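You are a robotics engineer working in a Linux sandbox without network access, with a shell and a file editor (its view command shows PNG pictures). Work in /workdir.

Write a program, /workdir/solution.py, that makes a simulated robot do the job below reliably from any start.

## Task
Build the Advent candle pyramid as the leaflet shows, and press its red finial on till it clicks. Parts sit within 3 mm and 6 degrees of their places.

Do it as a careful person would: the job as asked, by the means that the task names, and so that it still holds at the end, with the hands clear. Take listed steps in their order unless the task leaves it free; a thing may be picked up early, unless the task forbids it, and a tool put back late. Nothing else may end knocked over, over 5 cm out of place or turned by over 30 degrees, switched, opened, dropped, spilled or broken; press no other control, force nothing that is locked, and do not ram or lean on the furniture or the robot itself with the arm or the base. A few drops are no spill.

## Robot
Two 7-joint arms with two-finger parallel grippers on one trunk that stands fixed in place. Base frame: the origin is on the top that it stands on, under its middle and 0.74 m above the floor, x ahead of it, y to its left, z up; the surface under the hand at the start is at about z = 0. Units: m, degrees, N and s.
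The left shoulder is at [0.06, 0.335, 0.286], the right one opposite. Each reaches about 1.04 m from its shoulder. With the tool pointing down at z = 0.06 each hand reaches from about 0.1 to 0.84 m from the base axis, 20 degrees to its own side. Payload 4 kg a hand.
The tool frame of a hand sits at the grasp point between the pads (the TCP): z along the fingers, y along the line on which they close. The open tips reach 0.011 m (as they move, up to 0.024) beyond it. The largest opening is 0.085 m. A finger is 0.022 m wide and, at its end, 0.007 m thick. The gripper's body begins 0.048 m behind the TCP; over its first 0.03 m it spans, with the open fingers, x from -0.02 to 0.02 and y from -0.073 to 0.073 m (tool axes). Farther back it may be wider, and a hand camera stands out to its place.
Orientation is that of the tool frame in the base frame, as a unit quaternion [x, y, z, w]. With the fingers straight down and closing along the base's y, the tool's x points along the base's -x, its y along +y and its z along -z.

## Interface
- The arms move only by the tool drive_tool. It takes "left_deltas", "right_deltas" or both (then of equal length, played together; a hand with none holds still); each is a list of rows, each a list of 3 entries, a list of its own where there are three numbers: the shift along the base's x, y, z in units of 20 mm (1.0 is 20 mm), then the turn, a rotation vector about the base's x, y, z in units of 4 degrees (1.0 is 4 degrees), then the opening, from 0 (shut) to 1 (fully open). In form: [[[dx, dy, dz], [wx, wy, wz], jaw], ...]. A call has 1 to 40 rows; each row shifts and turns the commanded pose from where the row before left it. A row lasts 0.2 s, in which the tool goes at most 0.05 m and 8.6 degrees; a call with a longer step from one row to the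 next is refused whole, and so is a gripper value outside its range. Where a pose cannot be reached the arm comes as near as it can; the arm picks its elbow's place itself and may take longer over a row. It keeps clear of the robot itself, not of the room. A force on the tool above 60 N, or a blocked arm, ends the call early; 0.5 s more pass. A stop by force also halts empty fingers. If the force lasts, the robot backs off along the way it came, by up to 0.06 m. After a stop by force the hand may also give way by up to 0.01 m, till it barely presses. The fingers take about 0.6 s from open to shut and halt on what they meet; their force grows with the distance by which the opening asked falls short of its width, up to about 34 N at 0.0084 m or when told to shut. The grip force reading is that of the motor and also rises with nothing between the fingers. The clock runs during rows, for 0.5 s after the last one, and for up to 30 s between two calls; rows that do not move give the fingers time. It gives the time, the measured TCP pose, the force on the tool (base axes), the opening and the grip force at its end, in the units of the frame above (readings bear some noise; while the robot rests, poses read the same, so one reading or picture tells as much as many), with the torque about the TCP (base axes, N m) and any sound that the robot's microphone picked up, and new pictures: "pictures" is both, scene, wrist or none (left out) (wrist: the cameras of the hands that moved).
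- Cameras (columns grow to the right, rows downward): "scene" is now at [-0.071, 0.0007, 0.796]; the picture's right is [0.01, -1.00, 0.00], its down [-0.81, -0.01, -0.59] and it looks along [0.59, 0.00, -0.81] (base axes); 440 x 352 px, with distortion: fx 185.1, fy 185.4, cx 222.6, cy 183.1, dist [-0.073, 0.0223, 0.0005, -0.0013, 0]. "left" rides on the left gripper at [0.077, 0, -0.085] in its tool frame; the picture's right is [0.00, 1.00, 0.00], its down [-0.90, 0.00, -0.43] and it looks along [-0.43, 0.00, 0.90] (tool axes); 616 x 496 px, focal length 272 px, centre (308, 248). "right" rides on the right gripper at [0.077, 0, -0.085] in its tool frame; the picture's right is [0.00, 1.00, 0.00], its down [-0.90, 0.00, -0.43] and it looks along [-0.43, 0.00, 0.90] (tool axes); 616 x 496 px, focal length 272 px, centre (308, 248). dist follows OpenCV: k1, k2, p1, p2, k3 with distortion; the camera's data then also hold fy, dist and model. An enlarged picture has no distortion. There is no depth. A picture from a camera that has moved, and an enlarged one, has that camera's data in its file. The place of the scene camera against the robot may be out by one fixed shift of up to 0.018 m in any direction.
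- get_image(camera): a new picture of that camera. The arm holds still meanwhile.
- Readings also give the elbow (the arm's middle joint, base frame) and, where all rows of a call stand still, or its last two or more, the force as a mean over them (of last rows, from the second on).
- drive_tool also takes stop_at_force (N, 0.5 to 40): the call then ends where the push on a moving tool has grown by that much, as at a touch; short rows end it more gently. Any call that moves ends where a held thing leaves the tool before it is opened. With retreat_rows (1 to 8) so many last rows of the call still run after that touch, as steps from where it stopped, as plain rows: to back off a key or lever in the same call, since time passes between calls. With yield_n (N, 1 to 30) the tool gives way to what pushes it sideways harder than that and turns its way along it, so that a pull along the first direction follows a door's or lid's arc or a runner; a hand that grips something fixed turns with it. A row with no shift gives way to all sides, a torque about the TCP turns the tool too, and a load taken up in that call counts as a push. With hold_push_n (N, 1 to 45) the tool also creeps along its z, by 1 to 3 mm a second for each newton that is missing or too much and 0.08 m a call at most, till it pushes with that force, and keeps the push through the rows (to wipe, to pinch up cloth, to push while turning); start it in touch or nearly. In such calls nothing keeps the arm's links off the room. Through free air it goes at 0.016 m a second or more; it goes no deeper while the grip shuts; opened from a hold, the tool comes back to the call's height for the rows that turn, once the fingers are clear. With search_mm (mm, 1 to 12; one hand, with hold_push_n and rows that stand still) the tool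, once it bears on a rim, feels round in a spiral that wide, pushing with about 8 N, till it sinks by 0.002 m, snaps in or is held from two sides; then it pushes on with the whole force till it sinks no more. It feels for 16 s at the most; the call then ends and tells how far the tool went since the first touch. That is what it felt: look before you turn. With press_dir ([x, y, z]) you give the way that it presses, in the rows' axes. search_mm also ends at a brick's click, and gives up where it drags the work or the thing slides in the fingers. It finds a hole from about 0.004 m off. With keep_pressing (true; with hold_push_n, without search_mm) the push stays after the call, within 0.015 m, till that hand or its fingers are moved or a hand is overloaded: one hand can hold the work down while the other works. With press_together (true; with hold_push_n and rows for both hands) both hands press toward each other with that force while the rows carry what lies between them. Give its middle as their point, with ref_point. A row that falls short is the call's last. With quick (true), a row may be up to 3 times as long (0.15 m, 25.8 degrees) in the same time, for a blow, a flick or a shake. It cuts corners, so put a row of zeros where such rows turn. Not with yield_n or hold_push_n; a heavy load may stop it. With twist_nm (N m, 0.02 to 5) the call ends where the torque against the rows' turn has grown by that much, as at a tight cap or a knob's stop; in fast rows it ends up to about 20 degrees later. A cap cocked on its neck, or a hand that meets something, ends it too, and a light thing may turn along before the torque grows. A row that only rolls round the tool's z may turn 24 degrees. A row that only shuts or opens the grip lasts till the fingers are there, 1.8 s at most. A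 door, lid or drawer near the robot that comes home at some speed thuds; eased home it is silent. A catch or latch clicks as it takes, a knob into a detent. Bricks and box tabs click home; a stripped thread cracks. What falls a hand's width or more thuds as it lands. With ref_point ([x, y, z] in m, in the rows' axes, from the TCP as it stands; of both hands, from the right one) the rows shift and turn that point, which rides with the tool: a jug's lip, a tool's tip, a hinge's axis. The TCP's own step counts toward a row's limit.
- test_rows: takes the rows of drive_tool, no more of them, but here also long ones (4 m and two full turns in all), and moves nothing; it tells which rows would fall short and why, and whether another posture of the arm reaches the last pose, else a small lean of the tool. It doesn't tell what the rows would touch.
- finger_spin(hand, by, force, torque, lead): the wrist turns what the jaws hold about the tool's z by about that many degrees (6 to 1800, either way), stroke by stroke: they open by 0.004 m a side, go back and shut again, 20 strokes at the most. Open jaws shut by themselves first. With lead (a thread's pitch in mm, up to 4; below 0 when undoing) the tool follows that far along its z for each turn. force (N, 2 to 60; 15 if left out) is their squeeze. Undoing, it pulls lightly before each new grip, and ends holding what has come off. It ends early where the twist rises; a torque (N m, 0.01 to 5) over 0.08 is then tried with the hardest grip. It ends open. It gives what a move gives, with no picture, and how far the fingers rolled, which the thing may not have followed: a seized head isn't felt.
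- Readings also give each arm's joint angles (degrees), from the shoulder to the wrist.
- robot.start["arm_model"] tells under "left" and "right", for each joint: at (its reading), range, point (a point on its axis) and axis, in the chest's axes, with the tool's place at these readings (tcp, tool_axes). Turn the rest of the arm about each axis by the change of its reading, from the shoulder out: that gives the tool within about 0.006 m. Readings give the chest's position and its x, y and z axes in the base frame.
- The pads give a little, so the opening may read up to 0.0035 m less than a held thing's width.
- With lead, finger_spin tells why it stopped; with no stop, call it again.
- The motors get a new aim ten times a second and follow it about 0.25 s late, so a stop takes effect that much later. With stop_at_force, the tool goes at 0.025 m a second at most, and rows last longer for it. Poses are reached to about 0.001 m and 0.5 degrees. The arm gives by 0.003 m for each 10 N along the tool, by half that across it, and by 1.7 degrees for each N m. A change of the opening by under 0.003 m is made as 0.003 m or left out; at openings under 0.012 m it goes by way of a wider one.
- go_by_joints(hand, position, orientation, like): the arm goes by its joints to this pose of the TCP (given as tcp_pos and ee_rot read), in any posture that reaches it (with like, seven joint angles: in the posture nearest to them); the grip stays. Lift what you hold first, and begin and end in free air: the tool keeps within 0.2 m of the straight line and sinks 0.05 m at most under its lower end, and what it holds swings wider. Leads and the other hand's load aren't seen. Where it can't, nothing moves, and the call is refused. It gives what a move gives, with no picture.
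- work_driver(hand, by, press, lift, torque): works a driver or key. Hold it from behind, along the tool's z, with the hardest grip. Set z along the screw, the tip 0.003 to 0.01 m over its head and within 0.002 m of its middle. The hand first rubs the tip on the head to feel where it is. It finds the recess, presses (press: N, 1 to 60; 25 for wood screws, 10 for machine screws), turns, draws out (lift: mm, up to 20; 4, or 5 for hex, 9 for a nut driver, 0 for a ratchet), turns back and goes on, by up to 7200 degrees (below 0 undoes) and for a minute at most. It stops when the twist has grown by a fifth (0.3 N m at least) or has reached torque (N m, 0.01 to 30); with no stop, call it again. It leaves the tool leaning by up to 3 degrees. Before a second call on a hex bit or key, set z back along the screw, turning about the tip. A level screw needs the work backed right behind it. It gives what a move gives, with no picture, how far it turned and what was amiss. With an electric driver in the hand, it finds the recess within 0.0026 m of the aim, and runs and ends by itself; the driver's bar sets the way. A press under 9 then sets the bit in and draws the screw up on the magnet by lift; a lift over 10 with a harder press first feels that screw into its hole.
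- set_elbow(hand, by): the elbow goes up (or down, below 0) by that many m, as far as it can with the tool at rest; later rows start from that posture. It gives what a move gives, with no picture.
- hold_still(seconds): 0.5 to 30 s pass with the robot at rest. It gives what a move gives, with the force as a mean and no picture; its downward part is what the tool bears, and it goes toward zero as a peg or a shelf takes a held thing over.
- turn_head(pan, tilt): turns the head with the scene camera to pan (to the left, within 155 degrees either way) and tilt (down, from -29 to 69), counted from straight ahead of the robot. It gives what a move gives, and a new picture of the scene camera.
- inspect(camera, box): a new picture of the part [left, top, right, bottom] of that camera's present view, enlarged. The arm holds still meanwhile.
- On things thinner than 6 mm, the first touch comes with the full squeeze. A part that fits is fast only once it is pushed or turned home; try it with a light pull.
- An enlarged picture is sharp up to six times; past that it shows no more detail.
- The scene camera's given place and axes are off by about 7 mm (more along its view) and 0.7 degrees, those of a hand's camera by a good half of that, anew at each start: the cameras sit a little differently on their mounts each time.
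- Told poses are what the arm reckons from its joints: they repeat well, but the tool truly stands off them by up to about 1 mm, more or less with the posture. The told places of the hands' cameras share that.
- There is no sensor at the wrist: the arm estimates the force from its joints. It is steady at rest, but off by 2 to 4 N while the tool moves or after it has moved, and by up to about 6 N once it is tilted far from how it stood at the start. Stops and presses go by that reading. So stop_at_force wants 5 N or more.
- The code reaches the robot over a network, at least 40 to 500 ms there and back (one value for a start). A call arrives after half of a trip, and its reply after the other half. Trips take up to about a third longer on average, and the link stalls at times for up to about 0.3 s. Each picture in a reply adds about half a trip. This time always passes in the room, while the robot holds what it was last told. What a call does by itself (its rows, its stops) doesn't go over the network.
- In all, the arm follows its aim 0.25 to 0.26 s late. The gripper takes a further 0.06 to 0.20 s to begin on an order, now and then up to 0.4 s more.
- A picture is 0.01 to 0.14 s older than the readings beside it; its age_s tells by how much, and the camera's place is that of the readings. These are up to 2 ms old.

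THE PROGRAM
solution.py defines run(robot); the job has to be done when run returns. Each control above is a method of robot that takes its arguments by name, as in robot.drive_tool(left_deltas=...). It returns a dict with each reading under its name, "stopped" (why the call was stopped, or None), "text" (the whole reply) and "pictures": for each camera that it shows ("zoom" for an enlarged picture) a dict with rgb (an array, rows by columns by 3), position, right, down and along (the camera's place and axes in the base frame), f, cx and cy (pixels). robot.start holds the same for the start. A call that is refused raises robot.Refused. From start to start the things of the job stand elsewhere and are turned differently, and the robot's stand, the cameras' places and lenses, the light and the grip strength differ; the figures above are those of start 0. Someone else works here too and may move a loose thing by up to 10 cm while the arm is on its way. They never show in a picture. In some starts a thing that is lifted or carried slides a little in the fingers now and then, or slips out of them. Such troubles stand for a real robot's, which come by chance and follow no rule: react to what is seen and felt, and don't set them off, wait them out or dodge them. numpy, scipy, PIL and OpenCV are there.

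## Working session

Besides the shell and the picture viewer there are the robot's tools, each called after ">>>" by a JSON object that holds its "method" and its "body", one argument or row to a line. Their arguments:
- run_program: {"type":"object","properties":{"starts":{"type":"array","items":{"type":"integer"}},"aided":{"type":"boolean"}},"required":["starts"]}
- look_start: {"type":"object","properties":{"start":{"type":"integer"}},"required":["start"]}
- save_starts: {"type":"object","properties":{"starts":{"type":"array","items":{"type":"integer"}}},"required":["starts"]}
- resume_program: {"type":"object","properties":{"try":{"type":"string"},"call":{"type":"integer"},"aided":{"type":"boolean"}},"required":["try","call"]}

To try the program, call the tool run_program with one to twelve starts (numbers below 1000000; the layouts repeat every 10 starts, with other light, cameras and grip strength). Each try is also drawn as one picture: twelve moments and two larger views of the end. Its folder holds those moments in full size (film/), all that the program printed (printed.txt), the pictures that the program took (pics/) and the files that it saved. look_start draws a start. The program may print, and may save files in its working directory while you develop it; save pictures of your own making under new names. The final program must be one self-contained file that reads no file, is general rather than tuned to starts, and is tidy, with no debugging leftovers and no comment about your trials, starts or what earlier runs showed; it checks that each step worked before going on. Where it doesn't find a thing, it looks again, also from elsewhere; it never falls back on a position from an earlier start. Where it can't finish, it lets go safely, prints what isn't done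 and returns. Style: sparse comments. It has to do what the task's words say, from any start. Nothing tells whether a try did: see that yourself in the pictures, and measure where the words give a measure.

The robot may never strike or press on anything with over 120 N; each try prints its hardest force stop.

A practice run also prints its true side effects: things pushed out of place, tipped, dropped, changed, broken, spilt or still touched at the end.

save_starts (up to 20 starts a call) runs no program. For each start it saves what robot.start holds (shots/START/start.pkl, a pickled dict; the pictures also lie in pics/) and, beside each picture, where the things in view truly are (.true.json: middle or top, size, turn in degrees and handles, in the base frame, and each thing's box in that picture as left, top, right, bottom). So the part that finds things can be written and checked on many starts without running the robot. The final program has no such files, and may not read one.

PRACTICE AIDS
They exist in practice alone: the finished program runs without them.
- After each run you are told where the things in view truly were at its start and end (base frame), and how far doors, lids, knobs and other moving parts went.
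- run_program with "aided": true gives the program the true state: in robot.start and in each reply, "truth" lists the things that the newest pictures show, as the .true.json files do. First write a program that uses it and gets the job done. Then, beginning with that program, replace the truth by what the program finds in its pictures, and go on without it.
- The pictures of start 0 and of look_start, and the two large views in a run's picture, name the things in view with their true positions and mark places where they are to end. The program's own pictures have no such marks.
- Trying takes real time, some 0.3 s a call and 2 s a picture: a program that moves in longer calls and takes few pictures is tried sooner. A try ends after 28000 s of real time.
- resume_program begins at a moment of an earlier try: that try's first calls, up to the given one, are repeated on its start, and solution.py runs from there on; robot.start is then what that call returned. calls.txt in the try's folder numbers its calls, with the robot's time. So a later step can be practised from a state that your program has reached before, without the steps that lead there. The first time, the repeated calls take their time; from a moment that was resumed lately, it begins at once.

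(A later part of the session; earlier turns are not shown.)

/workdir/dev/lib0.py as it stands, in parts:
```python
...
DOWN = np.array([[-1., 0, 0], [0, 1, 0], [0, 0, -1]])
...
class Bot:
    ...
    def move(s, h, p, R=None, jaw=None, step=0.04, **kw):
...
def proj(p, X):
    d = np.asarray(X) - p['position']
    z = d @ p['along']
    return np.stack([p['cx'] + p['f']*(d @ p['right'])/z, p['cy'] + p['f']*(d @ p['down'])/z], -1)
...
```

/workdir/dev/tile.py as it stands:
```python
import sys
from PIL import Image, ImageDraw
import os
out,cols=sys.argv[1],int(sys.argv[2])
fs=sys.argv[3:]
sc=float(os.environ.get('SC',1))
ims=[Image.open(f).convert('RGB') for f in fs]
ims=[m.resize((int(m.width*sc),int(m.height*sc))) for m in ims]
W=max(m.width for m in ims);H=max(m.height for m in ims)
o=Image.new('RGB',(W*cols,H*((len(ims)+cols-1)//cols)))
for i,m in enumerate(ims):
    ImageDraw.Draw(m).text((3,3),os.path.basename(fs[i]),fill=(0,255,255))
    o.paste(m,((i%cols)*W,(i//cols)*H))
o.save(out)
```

```bash
cd /workdir/runs/007_start0; python3 ../../dev/tile.py ../../v/t.png 2 rside.png lside.png
cat > ../../dev/rect.py <<'EOF'
import pickle,cv2,numpy as np
def rectify(p,axis,z0,z1,w,k):
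    c=np.array(p['position']); a=np.array([axis[0],axis[1],0.])
    n=a-c; n[2]=0; n/=np.linalg.norm(n); t=np.array([n[1],-n[0],0])
    s=np.arange(-w*k,w*k)/k/1000; z=np.arange(z1*k,z0*k,-1)/k/1000
    X=a+s[None,:,None]*t+z[:,None,None]*np.array([0,0,1.])
    d=X-c; zz=d@p['along']
    u=p['cx']+p['f']*(d@p['right'])/zz-0.5; v=p['cy']+p['f']*(d@p['down'])/zz-0.5
    im=cv2.remap(p['rgb'],u.astype('f4'),v.astype('f4'),cv2.INTER_CUBIC)[...,::-1].copy()
    im=np.clip(255*(im/255.)**0.8,0,255).astype('u1')
    for zi in range(z0,z1):
        if zi%5==0:
            y=int((z1-zi)*k); cv2.line(im,(0,y),(25 if zi%10==0 else 12,y),(255,255,0),1)
            cv2.line(im,(im.shape[1]-12,y),(im.shape[1],y),(255,255,0),1)
            if zi%10==0: cv2.putText(im,str(zi),(26,y+4),0,0.45,(255,255,0),1)
    for si in range(-w,w+1):
        if si%5==0:
            x=int((si+w)*k); cv2.line(im,(x,0),(x,20 if si%10==0 else 10),(255,255,0),1); cv2.line(im,(x,im.shape[0]-10),(x,im.shape[0]),(255,255,0),1)
    return im
def L(f): return pickle.load(open(f+'.pkl','rb'))
def cat(ims):
    H=max(i.shape[0] for i in ims)
    return np.hstack([np.pad(i,((0,H-i.shape[0]),(0,4),(0,0))) for i in ims])
EOF
python3 -c "
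import sys; sys.path.insert(0,'../../dev')
from rect import *
a=cat([rectify(L('shaft_hi'),(.453,-.229),85,175,20,9),rectify(L('shaft_lo'),(.453,-.229),10,100,20,9),rectify(L('pillar_hi'),(.363,-.227),70,160,20,9),rectify(L('pillar_lo'),(.363,-.227),5,95,20,9),rectify(L('candle'),(.405,.21),0,90,20,9)])
cv2.imwrite('../../v/a.png',a)
a=cat([rectify(L('holder'),(.543,-.232),0,70,22,10),rectify(L('singer'),(.597,-.285),0,70,22,10),rectify(L('turn'),(.45,-.333),0,70,52,10)])
cv2.imwrite('../../v/b.png',a)
"

```

```text
(no output)
```

View /workdir/v/t.png

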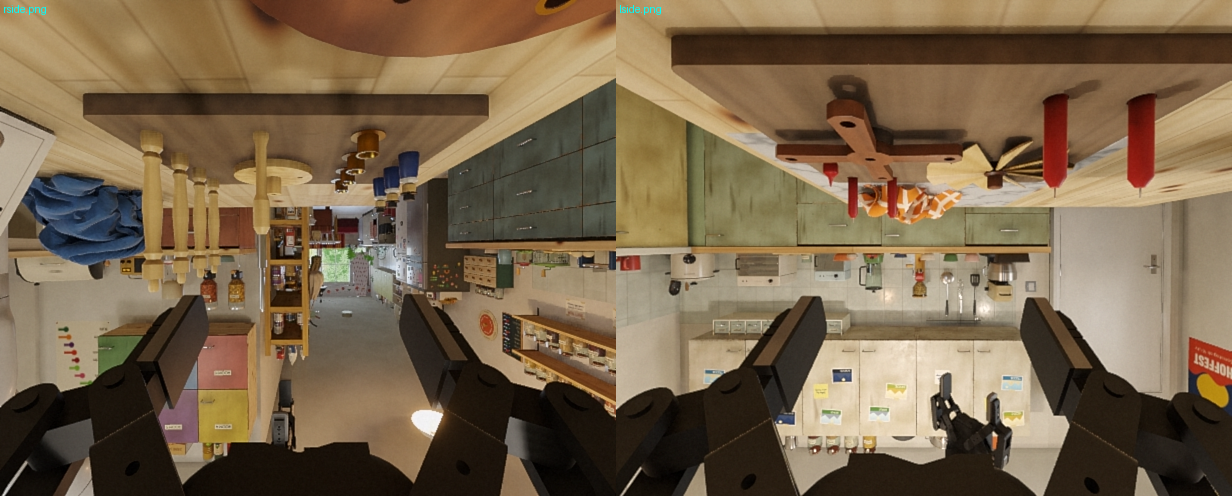

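View /workdir/v/a.png

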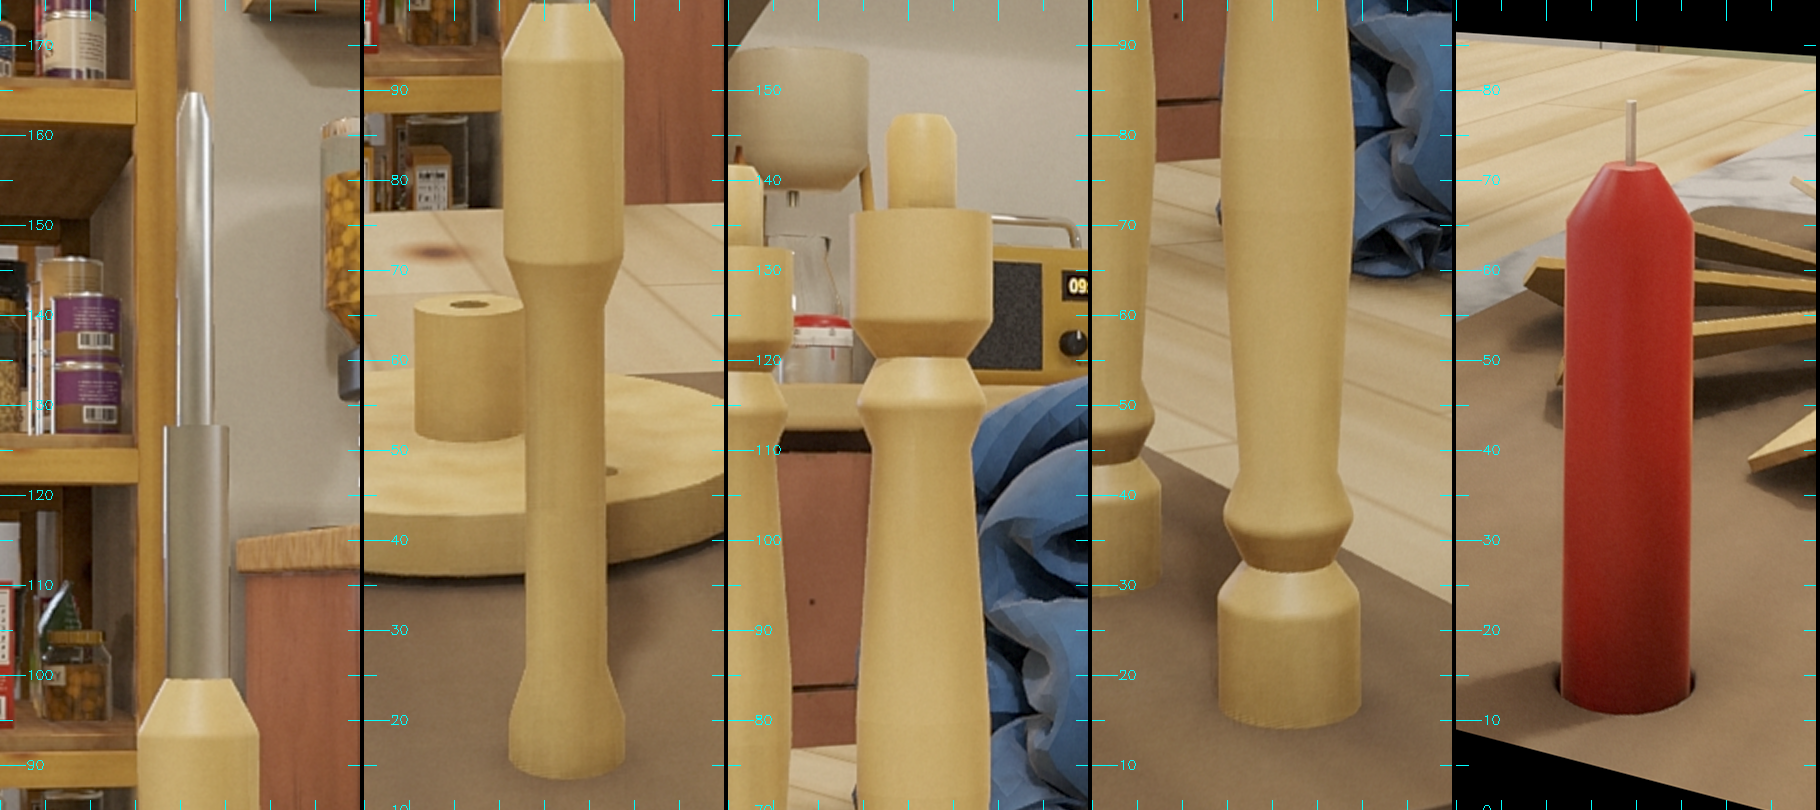

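View /workdir/v/b.png

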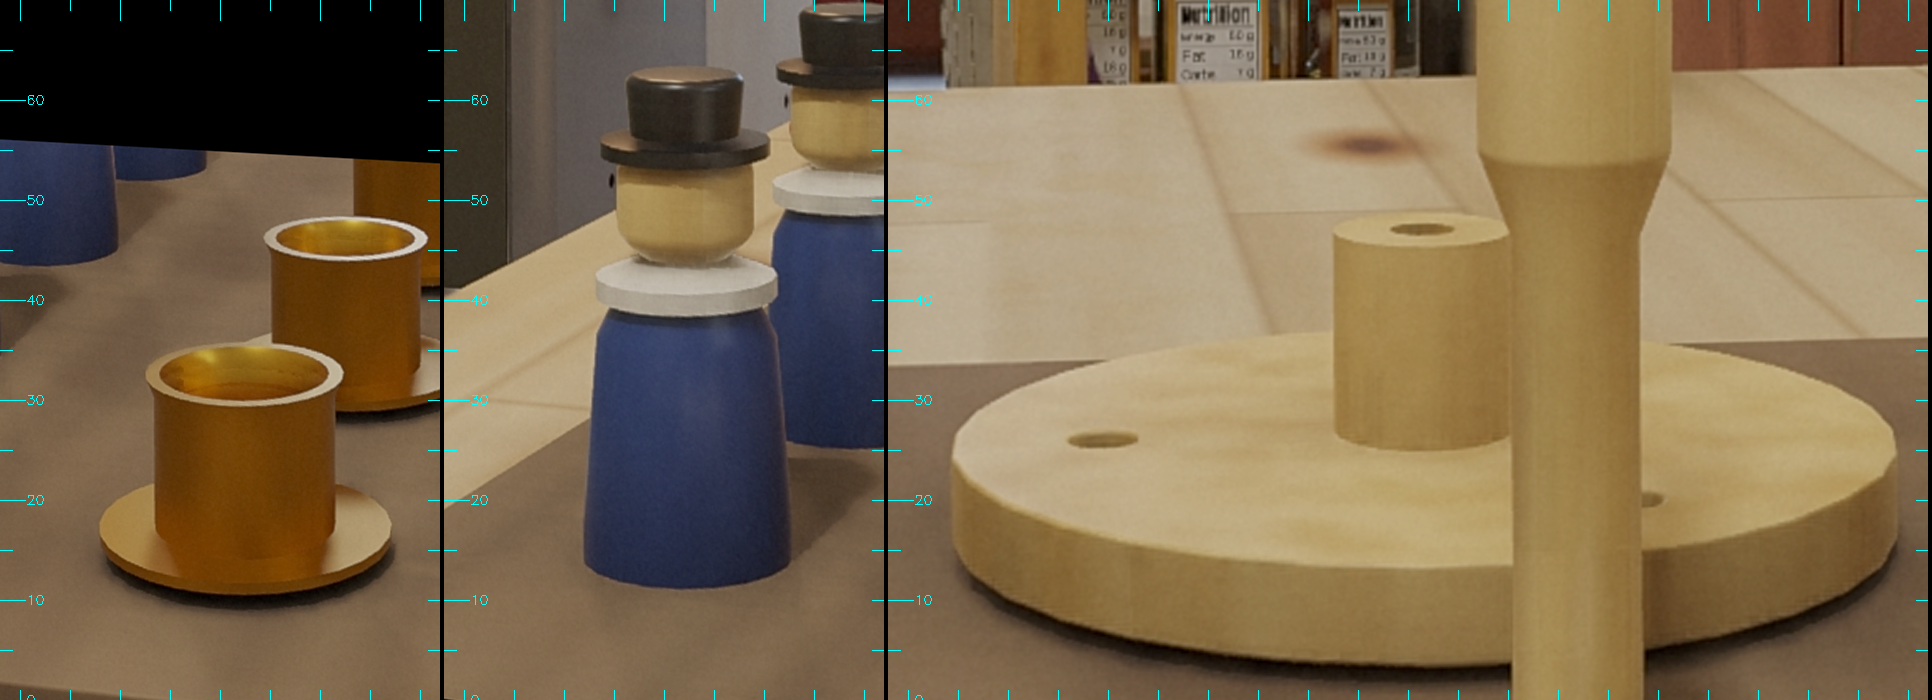

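```bash
cd /workdir/runs/007_start0; cat >> ../../dev/rect.py <<'EOF'
def ray(p,u,v):
    return np.array(p['along'])+(u-p['cx'])/p['f']*np.array(p['right'])+(v-p['cy'])/p['f']*np.array(p['down'])
def onz(p,u,v,z):
    r=ray(p,u,v); c=np.array(p['position']); return c+r*(z-c[2])/r[2]
EOF
python3 -c "
import sys; sys.path.insert(0,'../../dev')
from rect import *
np.set_printoptions(precision=4,suppress=True)
p=L('../006_start0/fan_top'); f=onz(p,1560-1232,261,0.04); print(f, p['position'])
p=L('../006_start0/cross_top'); c=onz(p,916-616,213,0.026); print(c); fi=onz(p,1073-616,342,0.03); print(fi)
for u,v in [(916,61),(765,213),(1068,212),(917,365),(893,61),(940,61),(874,213),(959,213),(905,61),(927,61)]: print(onz(p,u-616,v,0.026)-c)
p=L('../006_start0/base_top'); c=onz(p,310,1240-992,0.02); print('base',c)
for u,v in [(343,1113),(436,1272),(277,1365),(184,1208),(232,1108),(442,1161),(387,1371),(179,1317),(289,1240),(304,1240),(428,1272)]: d=onz(p,u,v-992,0.02)-c; print(d,np.linalg.norm(d))
p=L('../006_start0/turn_top'); 
for u,v in [(839,681),(1021,687),(925,842)]: print(onz(p,u-616,v-496,0.024))
a=cat([rectify(L('fan'),f,0,60,90,10)])
b=cat([rectify(L('cross'),(.553,.262),0,60,80,8),rectify(L('finial'),fi,0,60,25,10)])
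W=max(a.shape[1],b.shape[1])
cv2.imwrite('../../v/b.png',np.vstack([np.pad(i,((0,0),(0,W-i.shape[1]),(0,0))) for i in (a,b)]))
"

```

```text
[0.407  0.3474 0.04  ] [0.4209 0.3303 0.2797]
[0.5338 0.2657 0.026 ]
[0.5931 0.3378 0.03  ]
[-0.0707 -0.0001  0.    ]
[ 0.0001 -0.0704  0.    ]
[-0.0005  0.0706  0.    ]
[0.0707 0.0006 0.    ]
[-0.0707 -0.0108  0.    ]
[-0.0707  0.0111  0.    ]
[ 0.     -0.0196  0.    ]
[-0.    0.02  0.  ]
[-0.0707 -0.0052  0.    ]
[-0.0707  0.005   0.    ]
base [ 0.5436 -0.032   0.02  ]
[-0.067   0.0175  0.    ] 0.06923704581459925
[0.017  0.0665 0.    ] 0.06863083626277149
[ 0.0661 -0.0175  0.    ] 0.0684236128469739
[-0.0171 -0.0666  0.    ] 0.06874359966965451
[-0.0698 -0.0411  0.    ] 0.08102050838185938
[-0.0415  0.0696  0.    ] 0.0810798100078069
[0.0694 0.0406 0.    ] 0.08039042200948986
[ 0.0406 -0.0694  0.    ] 0.0803997881797788
[-0.     -0.0111  0.    ] 0.01109459067345466
[-0.     -0.0032  0.    ] 0.0031694559470113147
[0.017  0.0623 0.    ] 0.06455163830927396
[ 0.4306 -0.3598  0.024 ]
[ 0.4325 -0.3036  0.024 ]
[ 0.4802 -0.3333  0.024 ]
```

View /workdir/v/b.png

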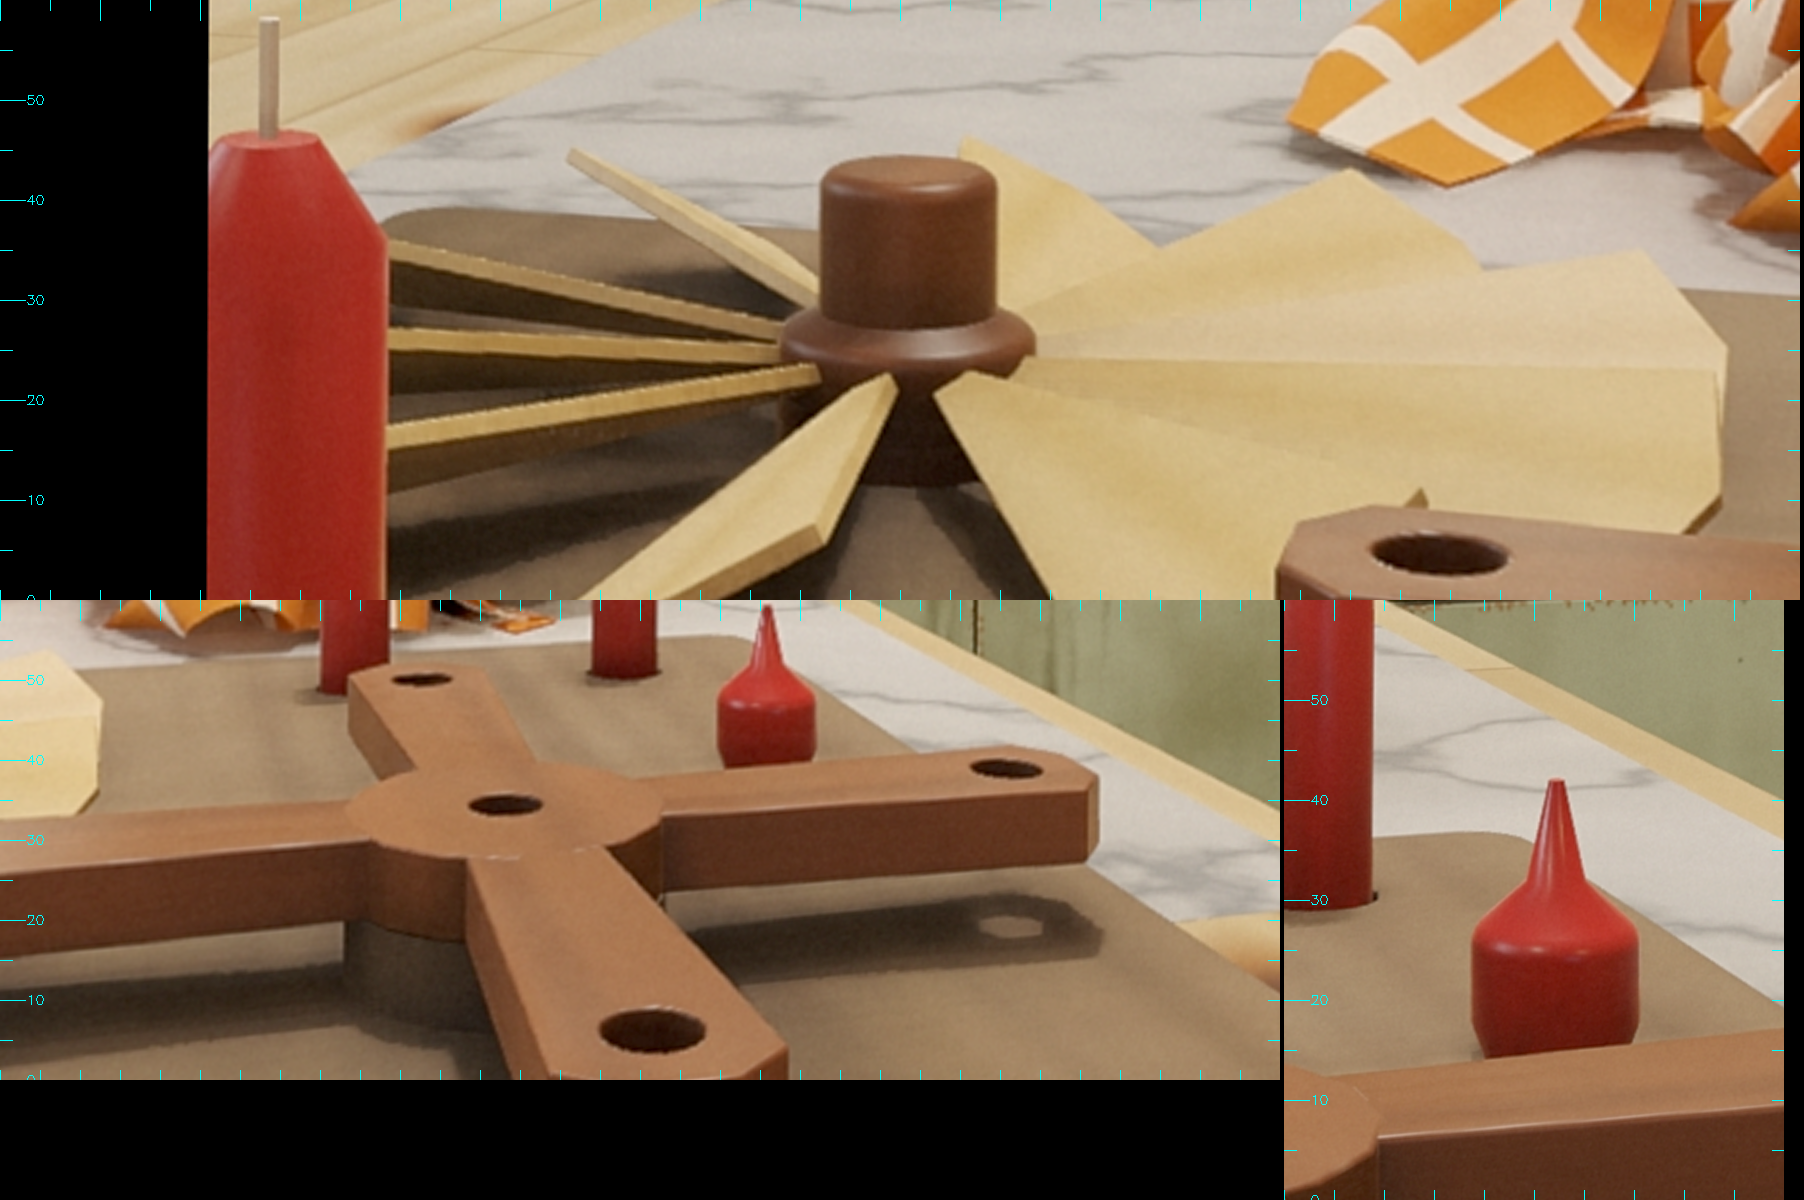

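```bash
cd /workdir; python3 -c "
import pickle,numpy as np
from scipy.spatial.transform import Rotation as Rot
np.set_printoptions(precision=4,suppress=True,linewidth=160)
for s in range(10):
    d=pickle.load(open(f'shots/{s}/start.pkl','rb'))
    for h in ('left','right'):
        p=d['pictures'][h]; m=d['arm_model'][h]
        C=np.array(d['chest axes']).T
        R=C@np.array(m['tool_axes']).T
        Rc=np.stack([p['right'],p['down'],p['along']],1)
        M=R.T@Rc
        print(s,h,R.T@(p['position']-d[h+'_tcp_pos']),M[:,0],M[:,2],p['f'],p['cx'],p['cy'],p['rgb'].shape,p.get('dist'))
"
python3 dev/tile.py v/t.png 4 shots/{1,2,3,4,5,6,7,8,9,10,11,12}/pics/000_right.png; python3 -c "
from PIL import Image
m=Image.open('v/t.png'); m.resize((m.width*3//4,m.height*3//4)).save('v/t.png')"
```

```text
0 left [ 0.0768 -0.0002 -0.0839] [-0.0001  1.     -0.0009] [-0.4295  0.0008  0.9031] 272.5 308.0 248.0 (496, 616, 3) None
0 right [ 0.0762  0.0001 -0.0846] [-0.      1.     -0.0007] [-0.4294  0.0007  0.9031] 272.5 308.0 248.0 (496, 616, 3) None
1 left [ 0.0767  0.     -0.0838] [-0.      1.     -0.0016] [-0.4305  0.0015  0.9026] 272.5 308.0 248.0 (496, 616, 3) None
1 right [ 0.0765 -0.0007 -0.0847] [-0.      1.     -0.0017] [-0.4301  0.0016  0.9027] 272.5 308.0 248.0 (496, 616, 3) None
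2 left [ 0.0768 -0.0003 -0.0839] [-0.0001  1.     -0.0008] [-0.431   0.0007  0.9024] 272.5 308.0 248.0 (496, 616, 3) None
2 right [ 0.0772  0.0005 -0.0843] [ 0.0001  1.     -0.0009] [-0.4308  0.0008  0.9025] 272.5 308.0 248.0 (496, 616, 3) None
3 left [ 0.0769  0.0001 -0.0837] [-0.0009  1.      0.0009] [-0.4308 -0.0012  0.9024] 272.5 308.0 248.0 (496, 616, 3) None
3 right [ 0.0778  0.0004 -0.0848] [-0.001   1.      0.0009] [-0.4306 -0.0013  0.9026] 272.5 308.0 248.0 (496, 616, 3) None
4 left [ 0.0768  0.0001 -0.0838] [-0.      1.     -0.0001] [-0.4299  0.      0.9029] 272.5 308.0 248.0 (496, 616, 3) None
4 right [ 0.0771 -0.0006 -0.0844] [-0.0005  1.      0.    ] [-0.4299 -0.0003  0.9029] 272.5 308.0 248.0 (496, 616, 3) None
5 left [ 0.077   0.     -0.0844] [-0.0008  1.     -0.001 ] [-0.4306  0.0005  0.9026] 272.5 308.0 248.0 (496, 616, 3) None
5 right [ 0.0765 -0.0003 -0.0848] [-0.0004  1.     -0.0007] [-0.4307  0.0004  0.9025] 272.5 308.0 248.0 (496, 616, 3) None
6 left [ 0.0769  0.     -0.0839] [-0.0002  1.     -0.0003] [-0.4304  0.0002  0.9027] 272.5 308.0 248.0 (496, 616, 3) None
6 right [ 0.077   0.0006 -0.0845] [-0.0002  1.     -0.0004] [-0.4301  0.0003  0.9028] 272.5 308.0 248.0 (496, 616, 3) None
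7 left [ 0.077   0.     -0.0839] [-0.0004  1.     -0.0004] [-0.4299  0.0002  0.9028] 272.5 308.0 248.0 (496, 616, 3) None
7 right [ 0.0778  0.0003 -0.0846] [ 0.      1.     -0.0007] [-0.4299  0.0007  0.9029] 272.5 308.0 248.0 (496, 616, 3) None
8 left [ 0.0768 -0.     -0.0841] [-0.0006  1.     -0.0017] [-0.4293  0.0014  0.9032] 272.5 308.0 248.0 (496, 616, 3) None
8 right [ 0.0776  0.0001 -0.0846] [-0.0008  1.     -0.0017] [-0.4292  0.0012  0.9032] 272.5 308.0 248.0 (496, 616, 3) None
9 left [ 0.0769  0.0002 -0.084 ] [-0.0005  1.      0.0005] [-0.4296 -0.0006  0.903 ] 272.5 308.0 248.0 (496, 616, 3) None
9 right [ 0.0764 -0.001  -0.0849] [-0.0004  1.      0.0009] [-0.4297 -0.0009  0.903 ] 272.5 308.0 248.0 (496, 616, 3) None
```

View /workdir/v/t.png

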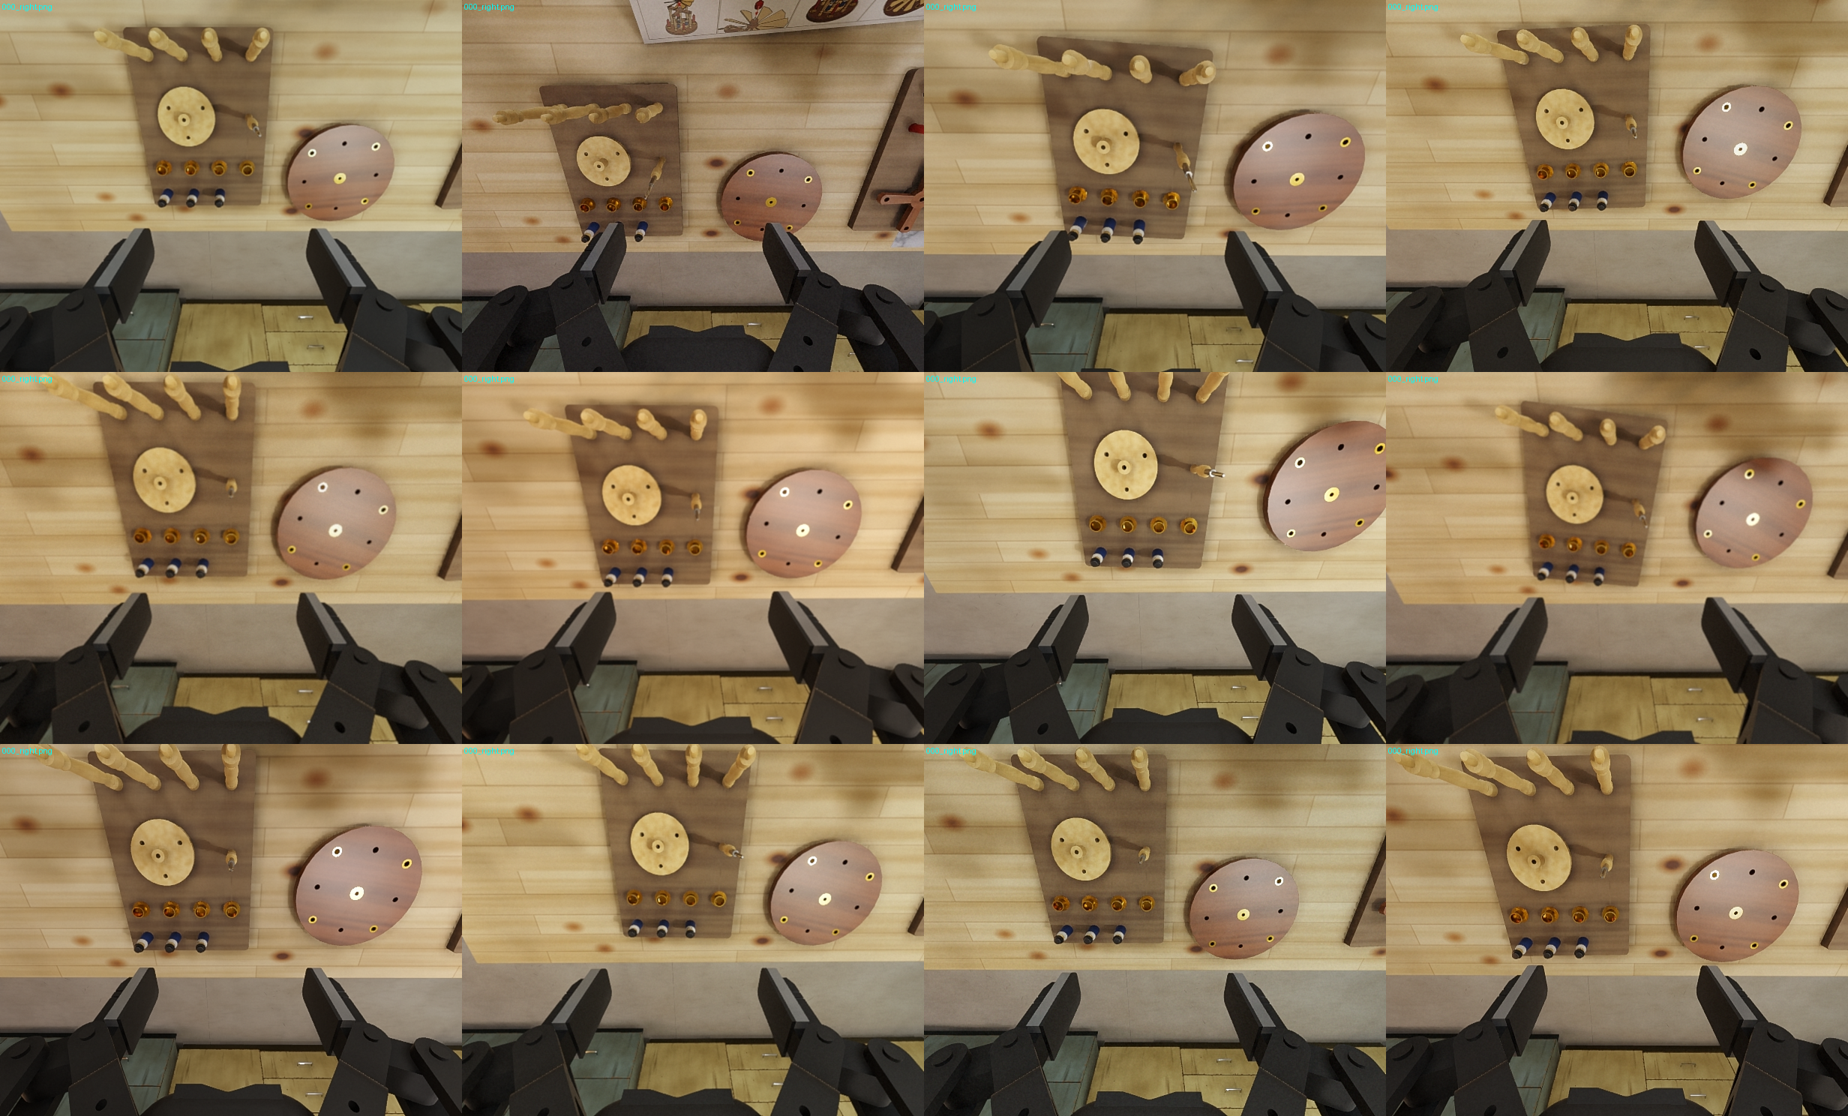

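```bash
cd /workdir; cat dev/lib0.py - > solution.py <<'EOF'

np.set_printoptions(precision=4, suppress=True, linewidth=170)
def show(b, h, tag, r):
    p = r['pictures'].get(h) if r.get('pictures') else None
    s = f"{tag} t={r.get('time')} tcp={r.get(h+'_tcp_pos')} q={r.get(h+'_ee_rot')} F={r.get(h+'_contact_force')} j={r.get(h+'_joint angles')}"
    if p: s += f" cam={p['position']} {p['right']} {p['along']}"
    print(s)

def run(robot):
    b = Bot(robot); h = 'right'
    b.move('left', [0.42, 0.32, 0.3])
    b.move(h, [0.54, -0.03, 0.15], DOWN)
    r = robot.get_image(camera=h); print(r.keys()); show(b, h, 'img', r)
    r = robot.get_image(camera=h); show(b, h, 'img', r)
    r = robot.hold_still(seconds=1); show(b, h, 'hold', r); print(r['text'])
    r = robot.get_image(camera=h); show(b, h, 'img', r)
    for i in range(3):
        r = robot.drive_tool(right_deltas=[[[0,0,0],[0,0,0],1]], pictures='wrist'); show(b, h, 'zero', r)
    for i in range(5):
        r = robot.drive_tool(right_deltas=[[[0.01,0,0],[0,0,0],1]], pictures='wrist'); show(b, h, 'x+.2', r)
    for i in range(5):
        r = robot.drive_tool(right_deltas=[[[-0.01,0,0],[0,0,0],1]], pictures='wrist'); show(b, h, 'x-.2', r)
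    for i in range(4):
        r = robot.drive_tool(right_deltas=[[[0,0,0],[0,0.025,0],1]], pictures='wrist'); show(b, h, 'ry+.1', r)
    for i in range(4):
        r = robot.drive_tool(right_deltas=[[[0,0,-0.5],[0,0,0],1]], pictures='wrist'); show(b, h, 'z-10', r)
    for i in range(4):
        r = robot.drive_tool(right_deltas=[[[0,0,0.5],[0,0,0],1]], pictures='wrist'); show(b, h, 'z+10', r)
EOF
```

```text
(no output)
```

>>> {"method": "run_program", "body": {
  "starts": [0],
  "aided": true
}}

```text
start 0: the program ran to its end; ended at 45 s after 31 calls; force stops 0; side effects: none; picture: runs/008_start0/film.png
truly, at the start (base frame, m): pyramid base middle [0.544, -0.033, 0.01], turned 76.0 degrees; pyramid turntable middle [0.45, -0.333, 0.026], turned 89.0 degrees; carol singer middle [0.594, -0.389, 0.037], turned 89.0 degrees; carol singer middle [0.595, -0.337, 0.037], turned 89.0 degrees; carol singer middle [0.597, -0.285, 0.037], turned 89.0 degrees; turned pillar middle [0.359, -0.383, 0.076], turned 89.0 degrees; brass candle holder middle [0.539, -0.388, 0.02], turned 89.0 degrees; turned pillar middle [0.36, -0.331, 0.076], turned 89.0 degrees; brass candle holder middle [0.54, -0.336, 0.02], turned 89.0 degrees; turned pillar middle [0.362, -0.279, 0.076], turned 89.0 degrees; brass candle holder middle [0.542, -0.284, 0.02], turned 89.0 degrees; turned pillar middle [0.363, -0.227, 0.076], turned 89.0 degrees; brass candle holder middle [0.543, -0.232, 0.02], turned 89.0 degrees; pyramid shaft middle [0.453, -0.229, 0.085], turned 89.0 degrees; red pyramid candle middle [0.35, 0.21, 0.038], turned 90.0 degrees; red pyramid candle middle [0.405, 0.21, 0.038], turned 90.0 degrees
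truly, at the end (base frame, m): pyramid base middle [0.544, -0.033, 0.01], turned 76.0 degrees; pyramid turntable middle [0.45, -0.333, 0.026], turned 89.0 degrees; carol singer middle [0.594, -0.389, 0.037], turned 89.0 degrees; carol singer middle [0.595, -0.337, 0.037], turned 89.0 degrees; carol singer middle [0.597, -0.285, 0.037], turned 89.0 degrees; turned pillar middle [0.359, -0.383, 0.076], turned 89.0 degrees; brass candle holder middle [0.539, -0.388, 0.02], turned 89.0 degrees; turned pillar middle [0.36, -0.331, 0.076], turned 89.0 degrees; brass candle holder middle [0.54, -0.336, 0.02], turned 89.0 degrees; turned pillar middle [0.362, -0.279, 0.076], turned 89.0 degrees; brass candle holder middle [0.542, -0.284, 0.02], turned 89.0 degrees; turned pillar middle [0.363, -0.227, 0.076], turned 89.0 degrees; brass candle holder middle [0.543, -0.232, 0.02], turned 89.0 degrees; pyramid shaft middle [0.453, -0.229, 0.085], turned 89.0 degrees; red pyramid candle middle [0.35, 0.21, 0.038], turned 90.0 degrees; red pyramid candle middle [0.405, 0.21, 0.038], turned 90.0 degrees
, 1.8] j=[7.3, 53.2, -53.2, 72.3, 41.8, 74.0, 120.0] cam=[ 0.4644 -0.03    0.2348] [0.0029 1.     0.0025] [ 0.4302  0.001  -0.9028]
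ry+.1 t=30.4 tcp=[0.5405, -0.0299, 0.1501] q=[0.002, 1.0, 0.001, 0.0] F=[-0.3, -1.3, 1.7] j=[7.3, 53.2, -53.2, 72.3, 41.8, 74.0, 120.0] cam=[ 0.4643 -0.03    0.2348] [0.0028 1.     0.0025] [ 0.4302  0.0011 -0.9028]
ry+.1 t=31.9 tcp=[0.5405, -0.0299, 0.15] q=[0.001, 1.0, 0.001, -0.004] F=[0.1, -1.0, 1.5] j=[7.3, 53.5, -53.3, 71.7, 41.5, 74.5, 120.5] cam=[ 0.4649 -0.0299  0.2353] [0.0027 1.     0.0027] [ 0.4215  0.0013 -0.9069]
ry+.1 t=33.2 tcp=[0.5406, -0.03, 0.1501] q=[0.002, 1.0, 0.001, -0.004] F=[0.0, -1.2, 1.5] j=[7.3, 53.5, -53.3, 71.7, 41.5, 74.5, 120.4] cam=[ 0.4651 -0.03    0.2354] [0.003  1.     0.0027] [ 0.422   0.0011 -0.9066]
z-10 t=34.6 tcp=[0.5398, -0.0297, 0.1403] q=[0.002, 1.0, 0.001, -0.004] F=[0.9, -1.0, 1.9] j=[7.4, 54.1, -52.8, 72.5, 41.9, 73.3, 120.0] cam=[ 0.4644 -0.0296  0.2254] [0.003  1.     0.0022] [ 0.422   0.0007 -0.9066]
z-10 t=35.9 tcp=[0.5403, -0.0305, 0.1302] q=[0.001, 1.0, 0.001, -0.004] F=[1.4, 0.0, 1.3] j=[7.3, 54.7, -52.4, 73.3, 42.4, 72.1, 119.6] cam=[ 0.4647 -0.0304  0.2155] [0.0025 1.     0.0017] [ 0.4218  0.0005 -0.9067]
z-10 t=37.3 tcp=[0.5402, -0.0302, 0.1208] q=[0.001, 1.0, 0.001, -0.004] F=[0.5, -0.4, 2.7] j=[7.5, 55.3, -52.0, 73.8, 42.8, 71.0, 119.3] cam=[ 0.4649 -0.03    0.206 ] [0.0024 1.     0.0021] [ 0.4213  0.0009 -0.9069]
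z-10 t=38.7 tcp=[0.5402, -0.0296, 0.1109] q=[0.001, 1.0, 0.001, -0.004] F=[0.5, -0.1, 1.3] j=[7.6, 56.0, -51.5, 74.5, 43.3, 69.8, 118.9] cam=[ 0.4645 -0.0297  0.196 ] [0.0025 1.     0.0025] [ 0.4216  0.0012 -0.9068]
z+10 t=40.0 tcp=[0.5402, -0.0299, 0.12] q=[0.002, 1.0, 0.001, -0.004] F=[1.3, -0.3, 1.1] j=[7.5, 55.3, -51.9, 73.9, 42.8, 70.9, 119.3] cam=[ 0.4646 -0.0298  0.2054] [0.0031 1.     0.0022] [ 0.422   0.0007 -0.9066]
z+10 t=41.3 tcp=[0.5398, -0.0304, 0.1305] q=[0.002, 1.0, 0.001, -0.004] F=[0.7, 0.9, 0.7] j=[7.0, 55.0, -53.4, 73.4, 43.1, 72.4, 119.1] cam=[ 0.4643 -0.0303  0.2157] [0.0028 1.     0.0028] [ 0.422   0.0014 -0.9066]
z+10 t=42.8 tcp=[0.5403, -0.0303, 0.1409] q=[0.002, 1.0, 0.001, -0.003] F=[1.1, -0.1, 1.1] j=[7.0, 54.3, -53.7, 72.6, 42.6, 73.5, 119.6] cam=[ 0.4646 -0.0302  0.226 ] [0.0037 1.     0.003 ] [ 0.4231  0.0012 -0.9061]
z+10 t=44.3 tcp=[0.5397, -0.0304, 0.1506] q=[0.002, 1.0, 0.001, -0.003] F=[0.9, 0.2, 1.4] j=[7.0, 53.6, -54.0, 71.9, 42.0, 74.7, 120.0] cam=[ 0.4642 -0.0303  0.2358] [0.003  1.     0.0026] [ 0.4225  0.0011 -0.9064]
```

```bash
cd /workdir; cat runs/008_start0/printed.txt | cut -c1-260 | head -50
```

```text
move left [0.42 0.32 0.3 ] err [-0.1 -0.4  0.2] [ 0.    0.   -0.11] None [-26.9, 10.6, -33.8, 98.1, 6.2, 73.2, 171.8] F [-0.3, -0.5, 1.8]
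move right [ 0.54 -0.03  0.15] err [ 0.5 -1.1  1.6] [ 0.11  0.   -0.23] None [7.1, 53.1, -53.3, 72.3, 41.7, 74.0, 120.1] F [0.2, -0.9, 1.6]
dict_keys(['stopped', 'text', 'taken', 'truth', 'pictures'])
img t=None tcp=None q=None F=None j=None cam=[ 0.4643 -0.0309  0.2361] [0.0027 1.     0.0025] [ 0.4298  0.0012 -0.9029]
img t=None tcp=None q=None F=None j=None cam=[ 0.4643 -0.0309  0.236 ] [0.0026 1.     0.0024] [ 0.4296  0.0012 -0.9029]
hold t=8.8 tcp=[0.5404, -0.0311, 0.1515] q=[0.002, 1.0, 0.001, 0.0] F=[0.2, -1.0, 1.4] j=[7.2, 53.1, -53.3, 72.4, 41.7, 74.0, 120.1]
time: 8.8
left_tcp_pos: [0.4198, 0.3196, 0.3001]
left_ee_rot: [0.0, 1.0, 0.0, 0.0]
left_contact_force: [-0.2, -0.5, 1.7]
left_mean force: [-0.2, -0.58, 1.75]
left_torque: [0.08, 0.05, -0.12]
left_finger_gap: 0.0851
left_grip_force: 0.0
left_joint angles: [-26.9, 10.6, -33.8, 98.1, 6.1, 73.2, 171.8]
left_elbow: [0.1232, 0.369, 0.7]
right_tcp_pos: [0.5404, -0.0311, 0.1515]
right_ee_rot: [0.002, 1.0, 0.001, 0.0]
right_contact_force: [0.2, -1.0, 1.4]
right_mean force: [0.25, -0.99, 1.55]
right_torque: [0.21, 0.06, 0.06]
right_finger_gap: 0.0851
right_grip_force: 0.0
right_joint angles: [7.2, 53.1, -53.3, 72.4, 41.7, 74.0, 120.1]
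right_elbow: [0.392, -0.296, 0.5429]
chest position: [-0.0001, 0.0001, 0.2858]
chest axes: [[1.0, 0.0, 0.0], [0.0, 1.0, 0.0], [0.0, 0.0, 1.0]]
head pan, tilt: [0.4, 53.7]
img t=None tcp=None q=None F=None j=None cam=[ 0.4643 -0.0309  0.236 ] [0.0026 1.     0.0024] [ 0.4297  0.0011 -0.9029]
zero t=11.4 tcp=[0.5406, -0.0299, 0.15] q=[0.002, 1.0, 0.001, 0.0] F=[-0.1, -1.1, 1.7] j=[7.3, 53.2, -53.2, 72.3, 41.8, 74.0, 120.0] cam=[ 0.4644 -0.0299  0.2346] [0.0028 1.     0.0023] [ 0.4301  0.0008 -0.9028]
zero t=12.7 tcp=[0.5406, -0.03, 0.1502] q=[0.002, 1.0, 0.001, 0.0] F=[-0.2, -1.1, 1.7] j=[7.3, 53.2, -53.2, 72.3, 41.8, 74.0, 120.0] cam=[ 0.4644 -0.03    0.2348] [0.0029 1.     0.0025] [ 0.4302  0.0011 -0.9028]
zero t=14.1 tcp=[0.5405, -0.03, 0.1501] q=[0.002, 1.0, 0.001, 0.0] F=[-0.2, -1.1, 1.7] j=[7.3, 53.2, -53.2, 72.3, 41.8, 74.0, 120.0] cam=[ 0.4644 -0.03    0.2348] [0.0028 1.     0.0025] [ 0.4302  0.001  -0.9028]
x+.2 t=15.4 tcp=[0.5405, -0.03, 0.1501] q=[0.002, 1.0, 0.001, 0.0] F=[-0.1, -1.2, 1.7] j=[7.3, 53.2, -53.2, 72.3, 41.8, 74.0, 120.0] cam=[ 0.4644 -0.03    0.2348] [0.0028 1.     0.0025] [ 0.4302  0.001  -0.9028]
x+.2 t=16.8 tcp=[0.5406, -0.0299, 0.1501] q=[0.002, 1.0, 0.001, 0.0] F=[-0.1, -1.0, 1.8] j=[7.3, 53.2, -53.2, 72.3, 41.8, 74.0, 120.0] cam=[ 0.4644 -0.03    0.2348] [0.0028 1.     0.0025] [ 0.4302  0.0011 -0.9028]
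x+.2 t=18.2 tcp=[0.5405, -0.0299, 0.1501] q=[0.002, 1.0, 0.001, 0.0] F=[-0.1, -1.2, 1.7] j=[7.3, 53.2, -53.2, 72.3, 41.8, 74.0, 120.0] cam=[ 0.4644 -0.03    0.2348] [0.0028 1.     0.0025] [ 0.4302  0.0011 -0.9028]
x+.2 t=19.7 tcp=[0.5405, -0.0299, 0.1501] q=[0.002, 1.0, 0.001, 0.0] F=[0.0, -1.3, 1.7] j=[7.3, 53.2, -53.2, 72.3, 41.8, 74.0, 120.0] cam=[ 0.4643 -0.03    0.2348] [0.0028 1.     0.0025] [ 0.4302  0.0011 -0.9028]
x+.2 t=21.0 tcp=[0.5406, -0.03, 0.1501] q=[0.002, 1.0, 0.001, 0.0] F=[-0.1, -1.1, 1.8] j=[7.3, 53.2, -53.2, 72.3, 41.8, 74.0, 120.0] cam=[ 0.4644 -0.03    0.2348] [0.0028 1.     0.0025] [ 0.4302  0.0011 -0.9028]
x-.2 t=22.4 tcp=[0.5406, -0.03, 0.1501] q=[0.002, 1.0, 0.001, 0.0] F=[-0.1, -1.2, 1.7] j=[7.3, 53.2, -53.2, 72.3, 41.8, 74.0, 120.0] cam=[ 0.4644 -0.03    0.2348] [0.0028 1.     0.0025] [ 0.4302  0.0011 -0.9028]
x-.2 t=23.7 tcp=[0.5405, -0.03, 0.1501] q=[0.002, 1.0, 0.001, 0.0] F=[-0.2, -1.2, 1.6] j=[7.3, 53.2, -53.2, 72.3, 41.8, 74.0, 120.0] cam=[ 0.4644 -0.03    0.2348] [0.0029 1.     0.0025] [ 0.4302  0.001  -0.9028]
x-.2 t=25.1 tcp=[0.5406, -0.0299, 0.1501] q=[0.002, 1.0, 0.001, 0.0] F=[-0.1, -1.2, 1.6] j=[7.3, 53.2, -53.2, 72.3, 41.8, 74.0, 120.0] cam=[ 0.4644 -0.03    0.2348] [0.0029 1.     0.0025] [ 0.4302  0.0011 -0.9028]
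x-.2 t=26.4 tcp=[0.5406, -0.03, 0.1501] q=[0.002, 1.0, 0.001, 0.0] F=[-0.2, -1.2, 1.5] j=[7.3, 53.2, -53.2, 72.3, 41.8, 74.0, 120.0] cam=[ 0.4644 -0.03    0.2348] [0.0029 1.     0.0025] [ 0.4302  0.001  -0.9028]
x-.2 t=27.8 tcp=[0.5406, -0.03, 0.1501] q=[0.002, 1.0, 0.001, 0.0] F=[-0.3, -1.2, 1.7] j=[7.3, 53.2, -53.2, 72.3, 41.8, 74.0, 120.0] cam=[ 0.4644 -0.03    0.2348] [0.0028 1.     0.0025] [ 0.4302  0.001  -0.9028]
ry+.1 t=29.1 tcp=[0.5405, -0.03, 0.1501] q=[0.002, 1.0, 0.001, 0.0] F=[-0.2, -1.1, 1.8] j=[7.3, 53.2, -53.2, 72.3, 41.8, 74.0, 120.0] cam=[ 0.4644 -0.03    0.2348] [0.0029 1.     0.0025] [ 0.4302  0.001  -0.9028]
ry+.1 t=30.4 tcp=[0.5405, -0.0299, 0.1501] q=[0.002, 1.0, 0.001, 0.0] F=[-0.3, -1.3, 1.7] j=[7.3, 53.2, -53.2, 72.3, 41.8, 74.0, 120.0] cam=[ 0.4643 -0.03    0.2348] [0.0028 1.     0.0025] [ 0.4302  0.0011 -0.9028]
ry+.1 t=31.9 tcp=[0.5405, -0.0299, 0.15] q=[0.001, 1.0, 0.001, -0.004] F=[0.1, -1.0, 1.5] j=[7.3, 53.5, -53.3, 71.7, 41.5, 74.5, 120.5] cam=[ 0.4649 -0.0299  0.2353] [0.0027 1.     0.0027] [ 0.4215  0.0013 -0.9069]
ry+.1 t=33.2 tcp=[0.5406, -0.03, 0.1501] q=[0.002, 1.0, 0.001, -0.004] F=[0.0, -1.2, 1.5] j=[7.3, 53.5, -53.3, 71.7, 41.5, 74.5, 120.4] cam=[ 0.4651 -0.03    0.2354] [0.003  1.     0.0027] [ 0.422   0.0011 -0.9066]
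z-10 t=34.6 tcp=[0.5398, -0.0297, 0.1403] q=[0.002, 1.0, 0.001, -0.004] F=[0.9, -1.0, 1.9] j=[7.4, 54.1, -52.8, 72.5, 41.9, 73.3, 120.0] cam=[ 0.4644 -0.0296  0.2254] [0.003  1.     0.0022] [ 0.422   0.0007 -0.9066]
z-10 t=35.9 tcp=[0.5403, -0.0305, 0.1302] q=[0.001, 1.0, 0.001, -0.004] F=[1.4, 0.0, 1.3] j=[7.3, 54.7, -52.4, 73.3, 42.4, 72.1, 119.6] cam=[ 0.4647 -0.0304  0.2155] [0.0025 1.     0.0017] [ 0.4218  0.0005 -0.9067]
z-10 t=37.3 tcp=[0.5402, -0.0302, 0.1208] q=[0.001, 1.0, 0.001, -0.004] F=[0.5, -0.4, 2.7] j=[7.5, 55.3, -52.0, 73.8, 42.8, 71.0, 119.3] cam=[ 0.4649 -0.03    0.206 ] [0.0024 1.     0.0021] [ 0.4213  0.0009 -0.9069]
z-10 t=38.7 tcp=[0.5402, -0.0296, 0.1109] q=[0.001, 1.0, 0.001, -0.004] F=[0.5, -0.1, 1.3] j=[7.6, 56.0, -51.5, 74.5, 43.3, 69.8, 118.9] cam=[ 0.4645 -0.0297  0.196 ] [0.0025 1.     0.0025] [ 0.4216  0.0012 -0.9068]
```

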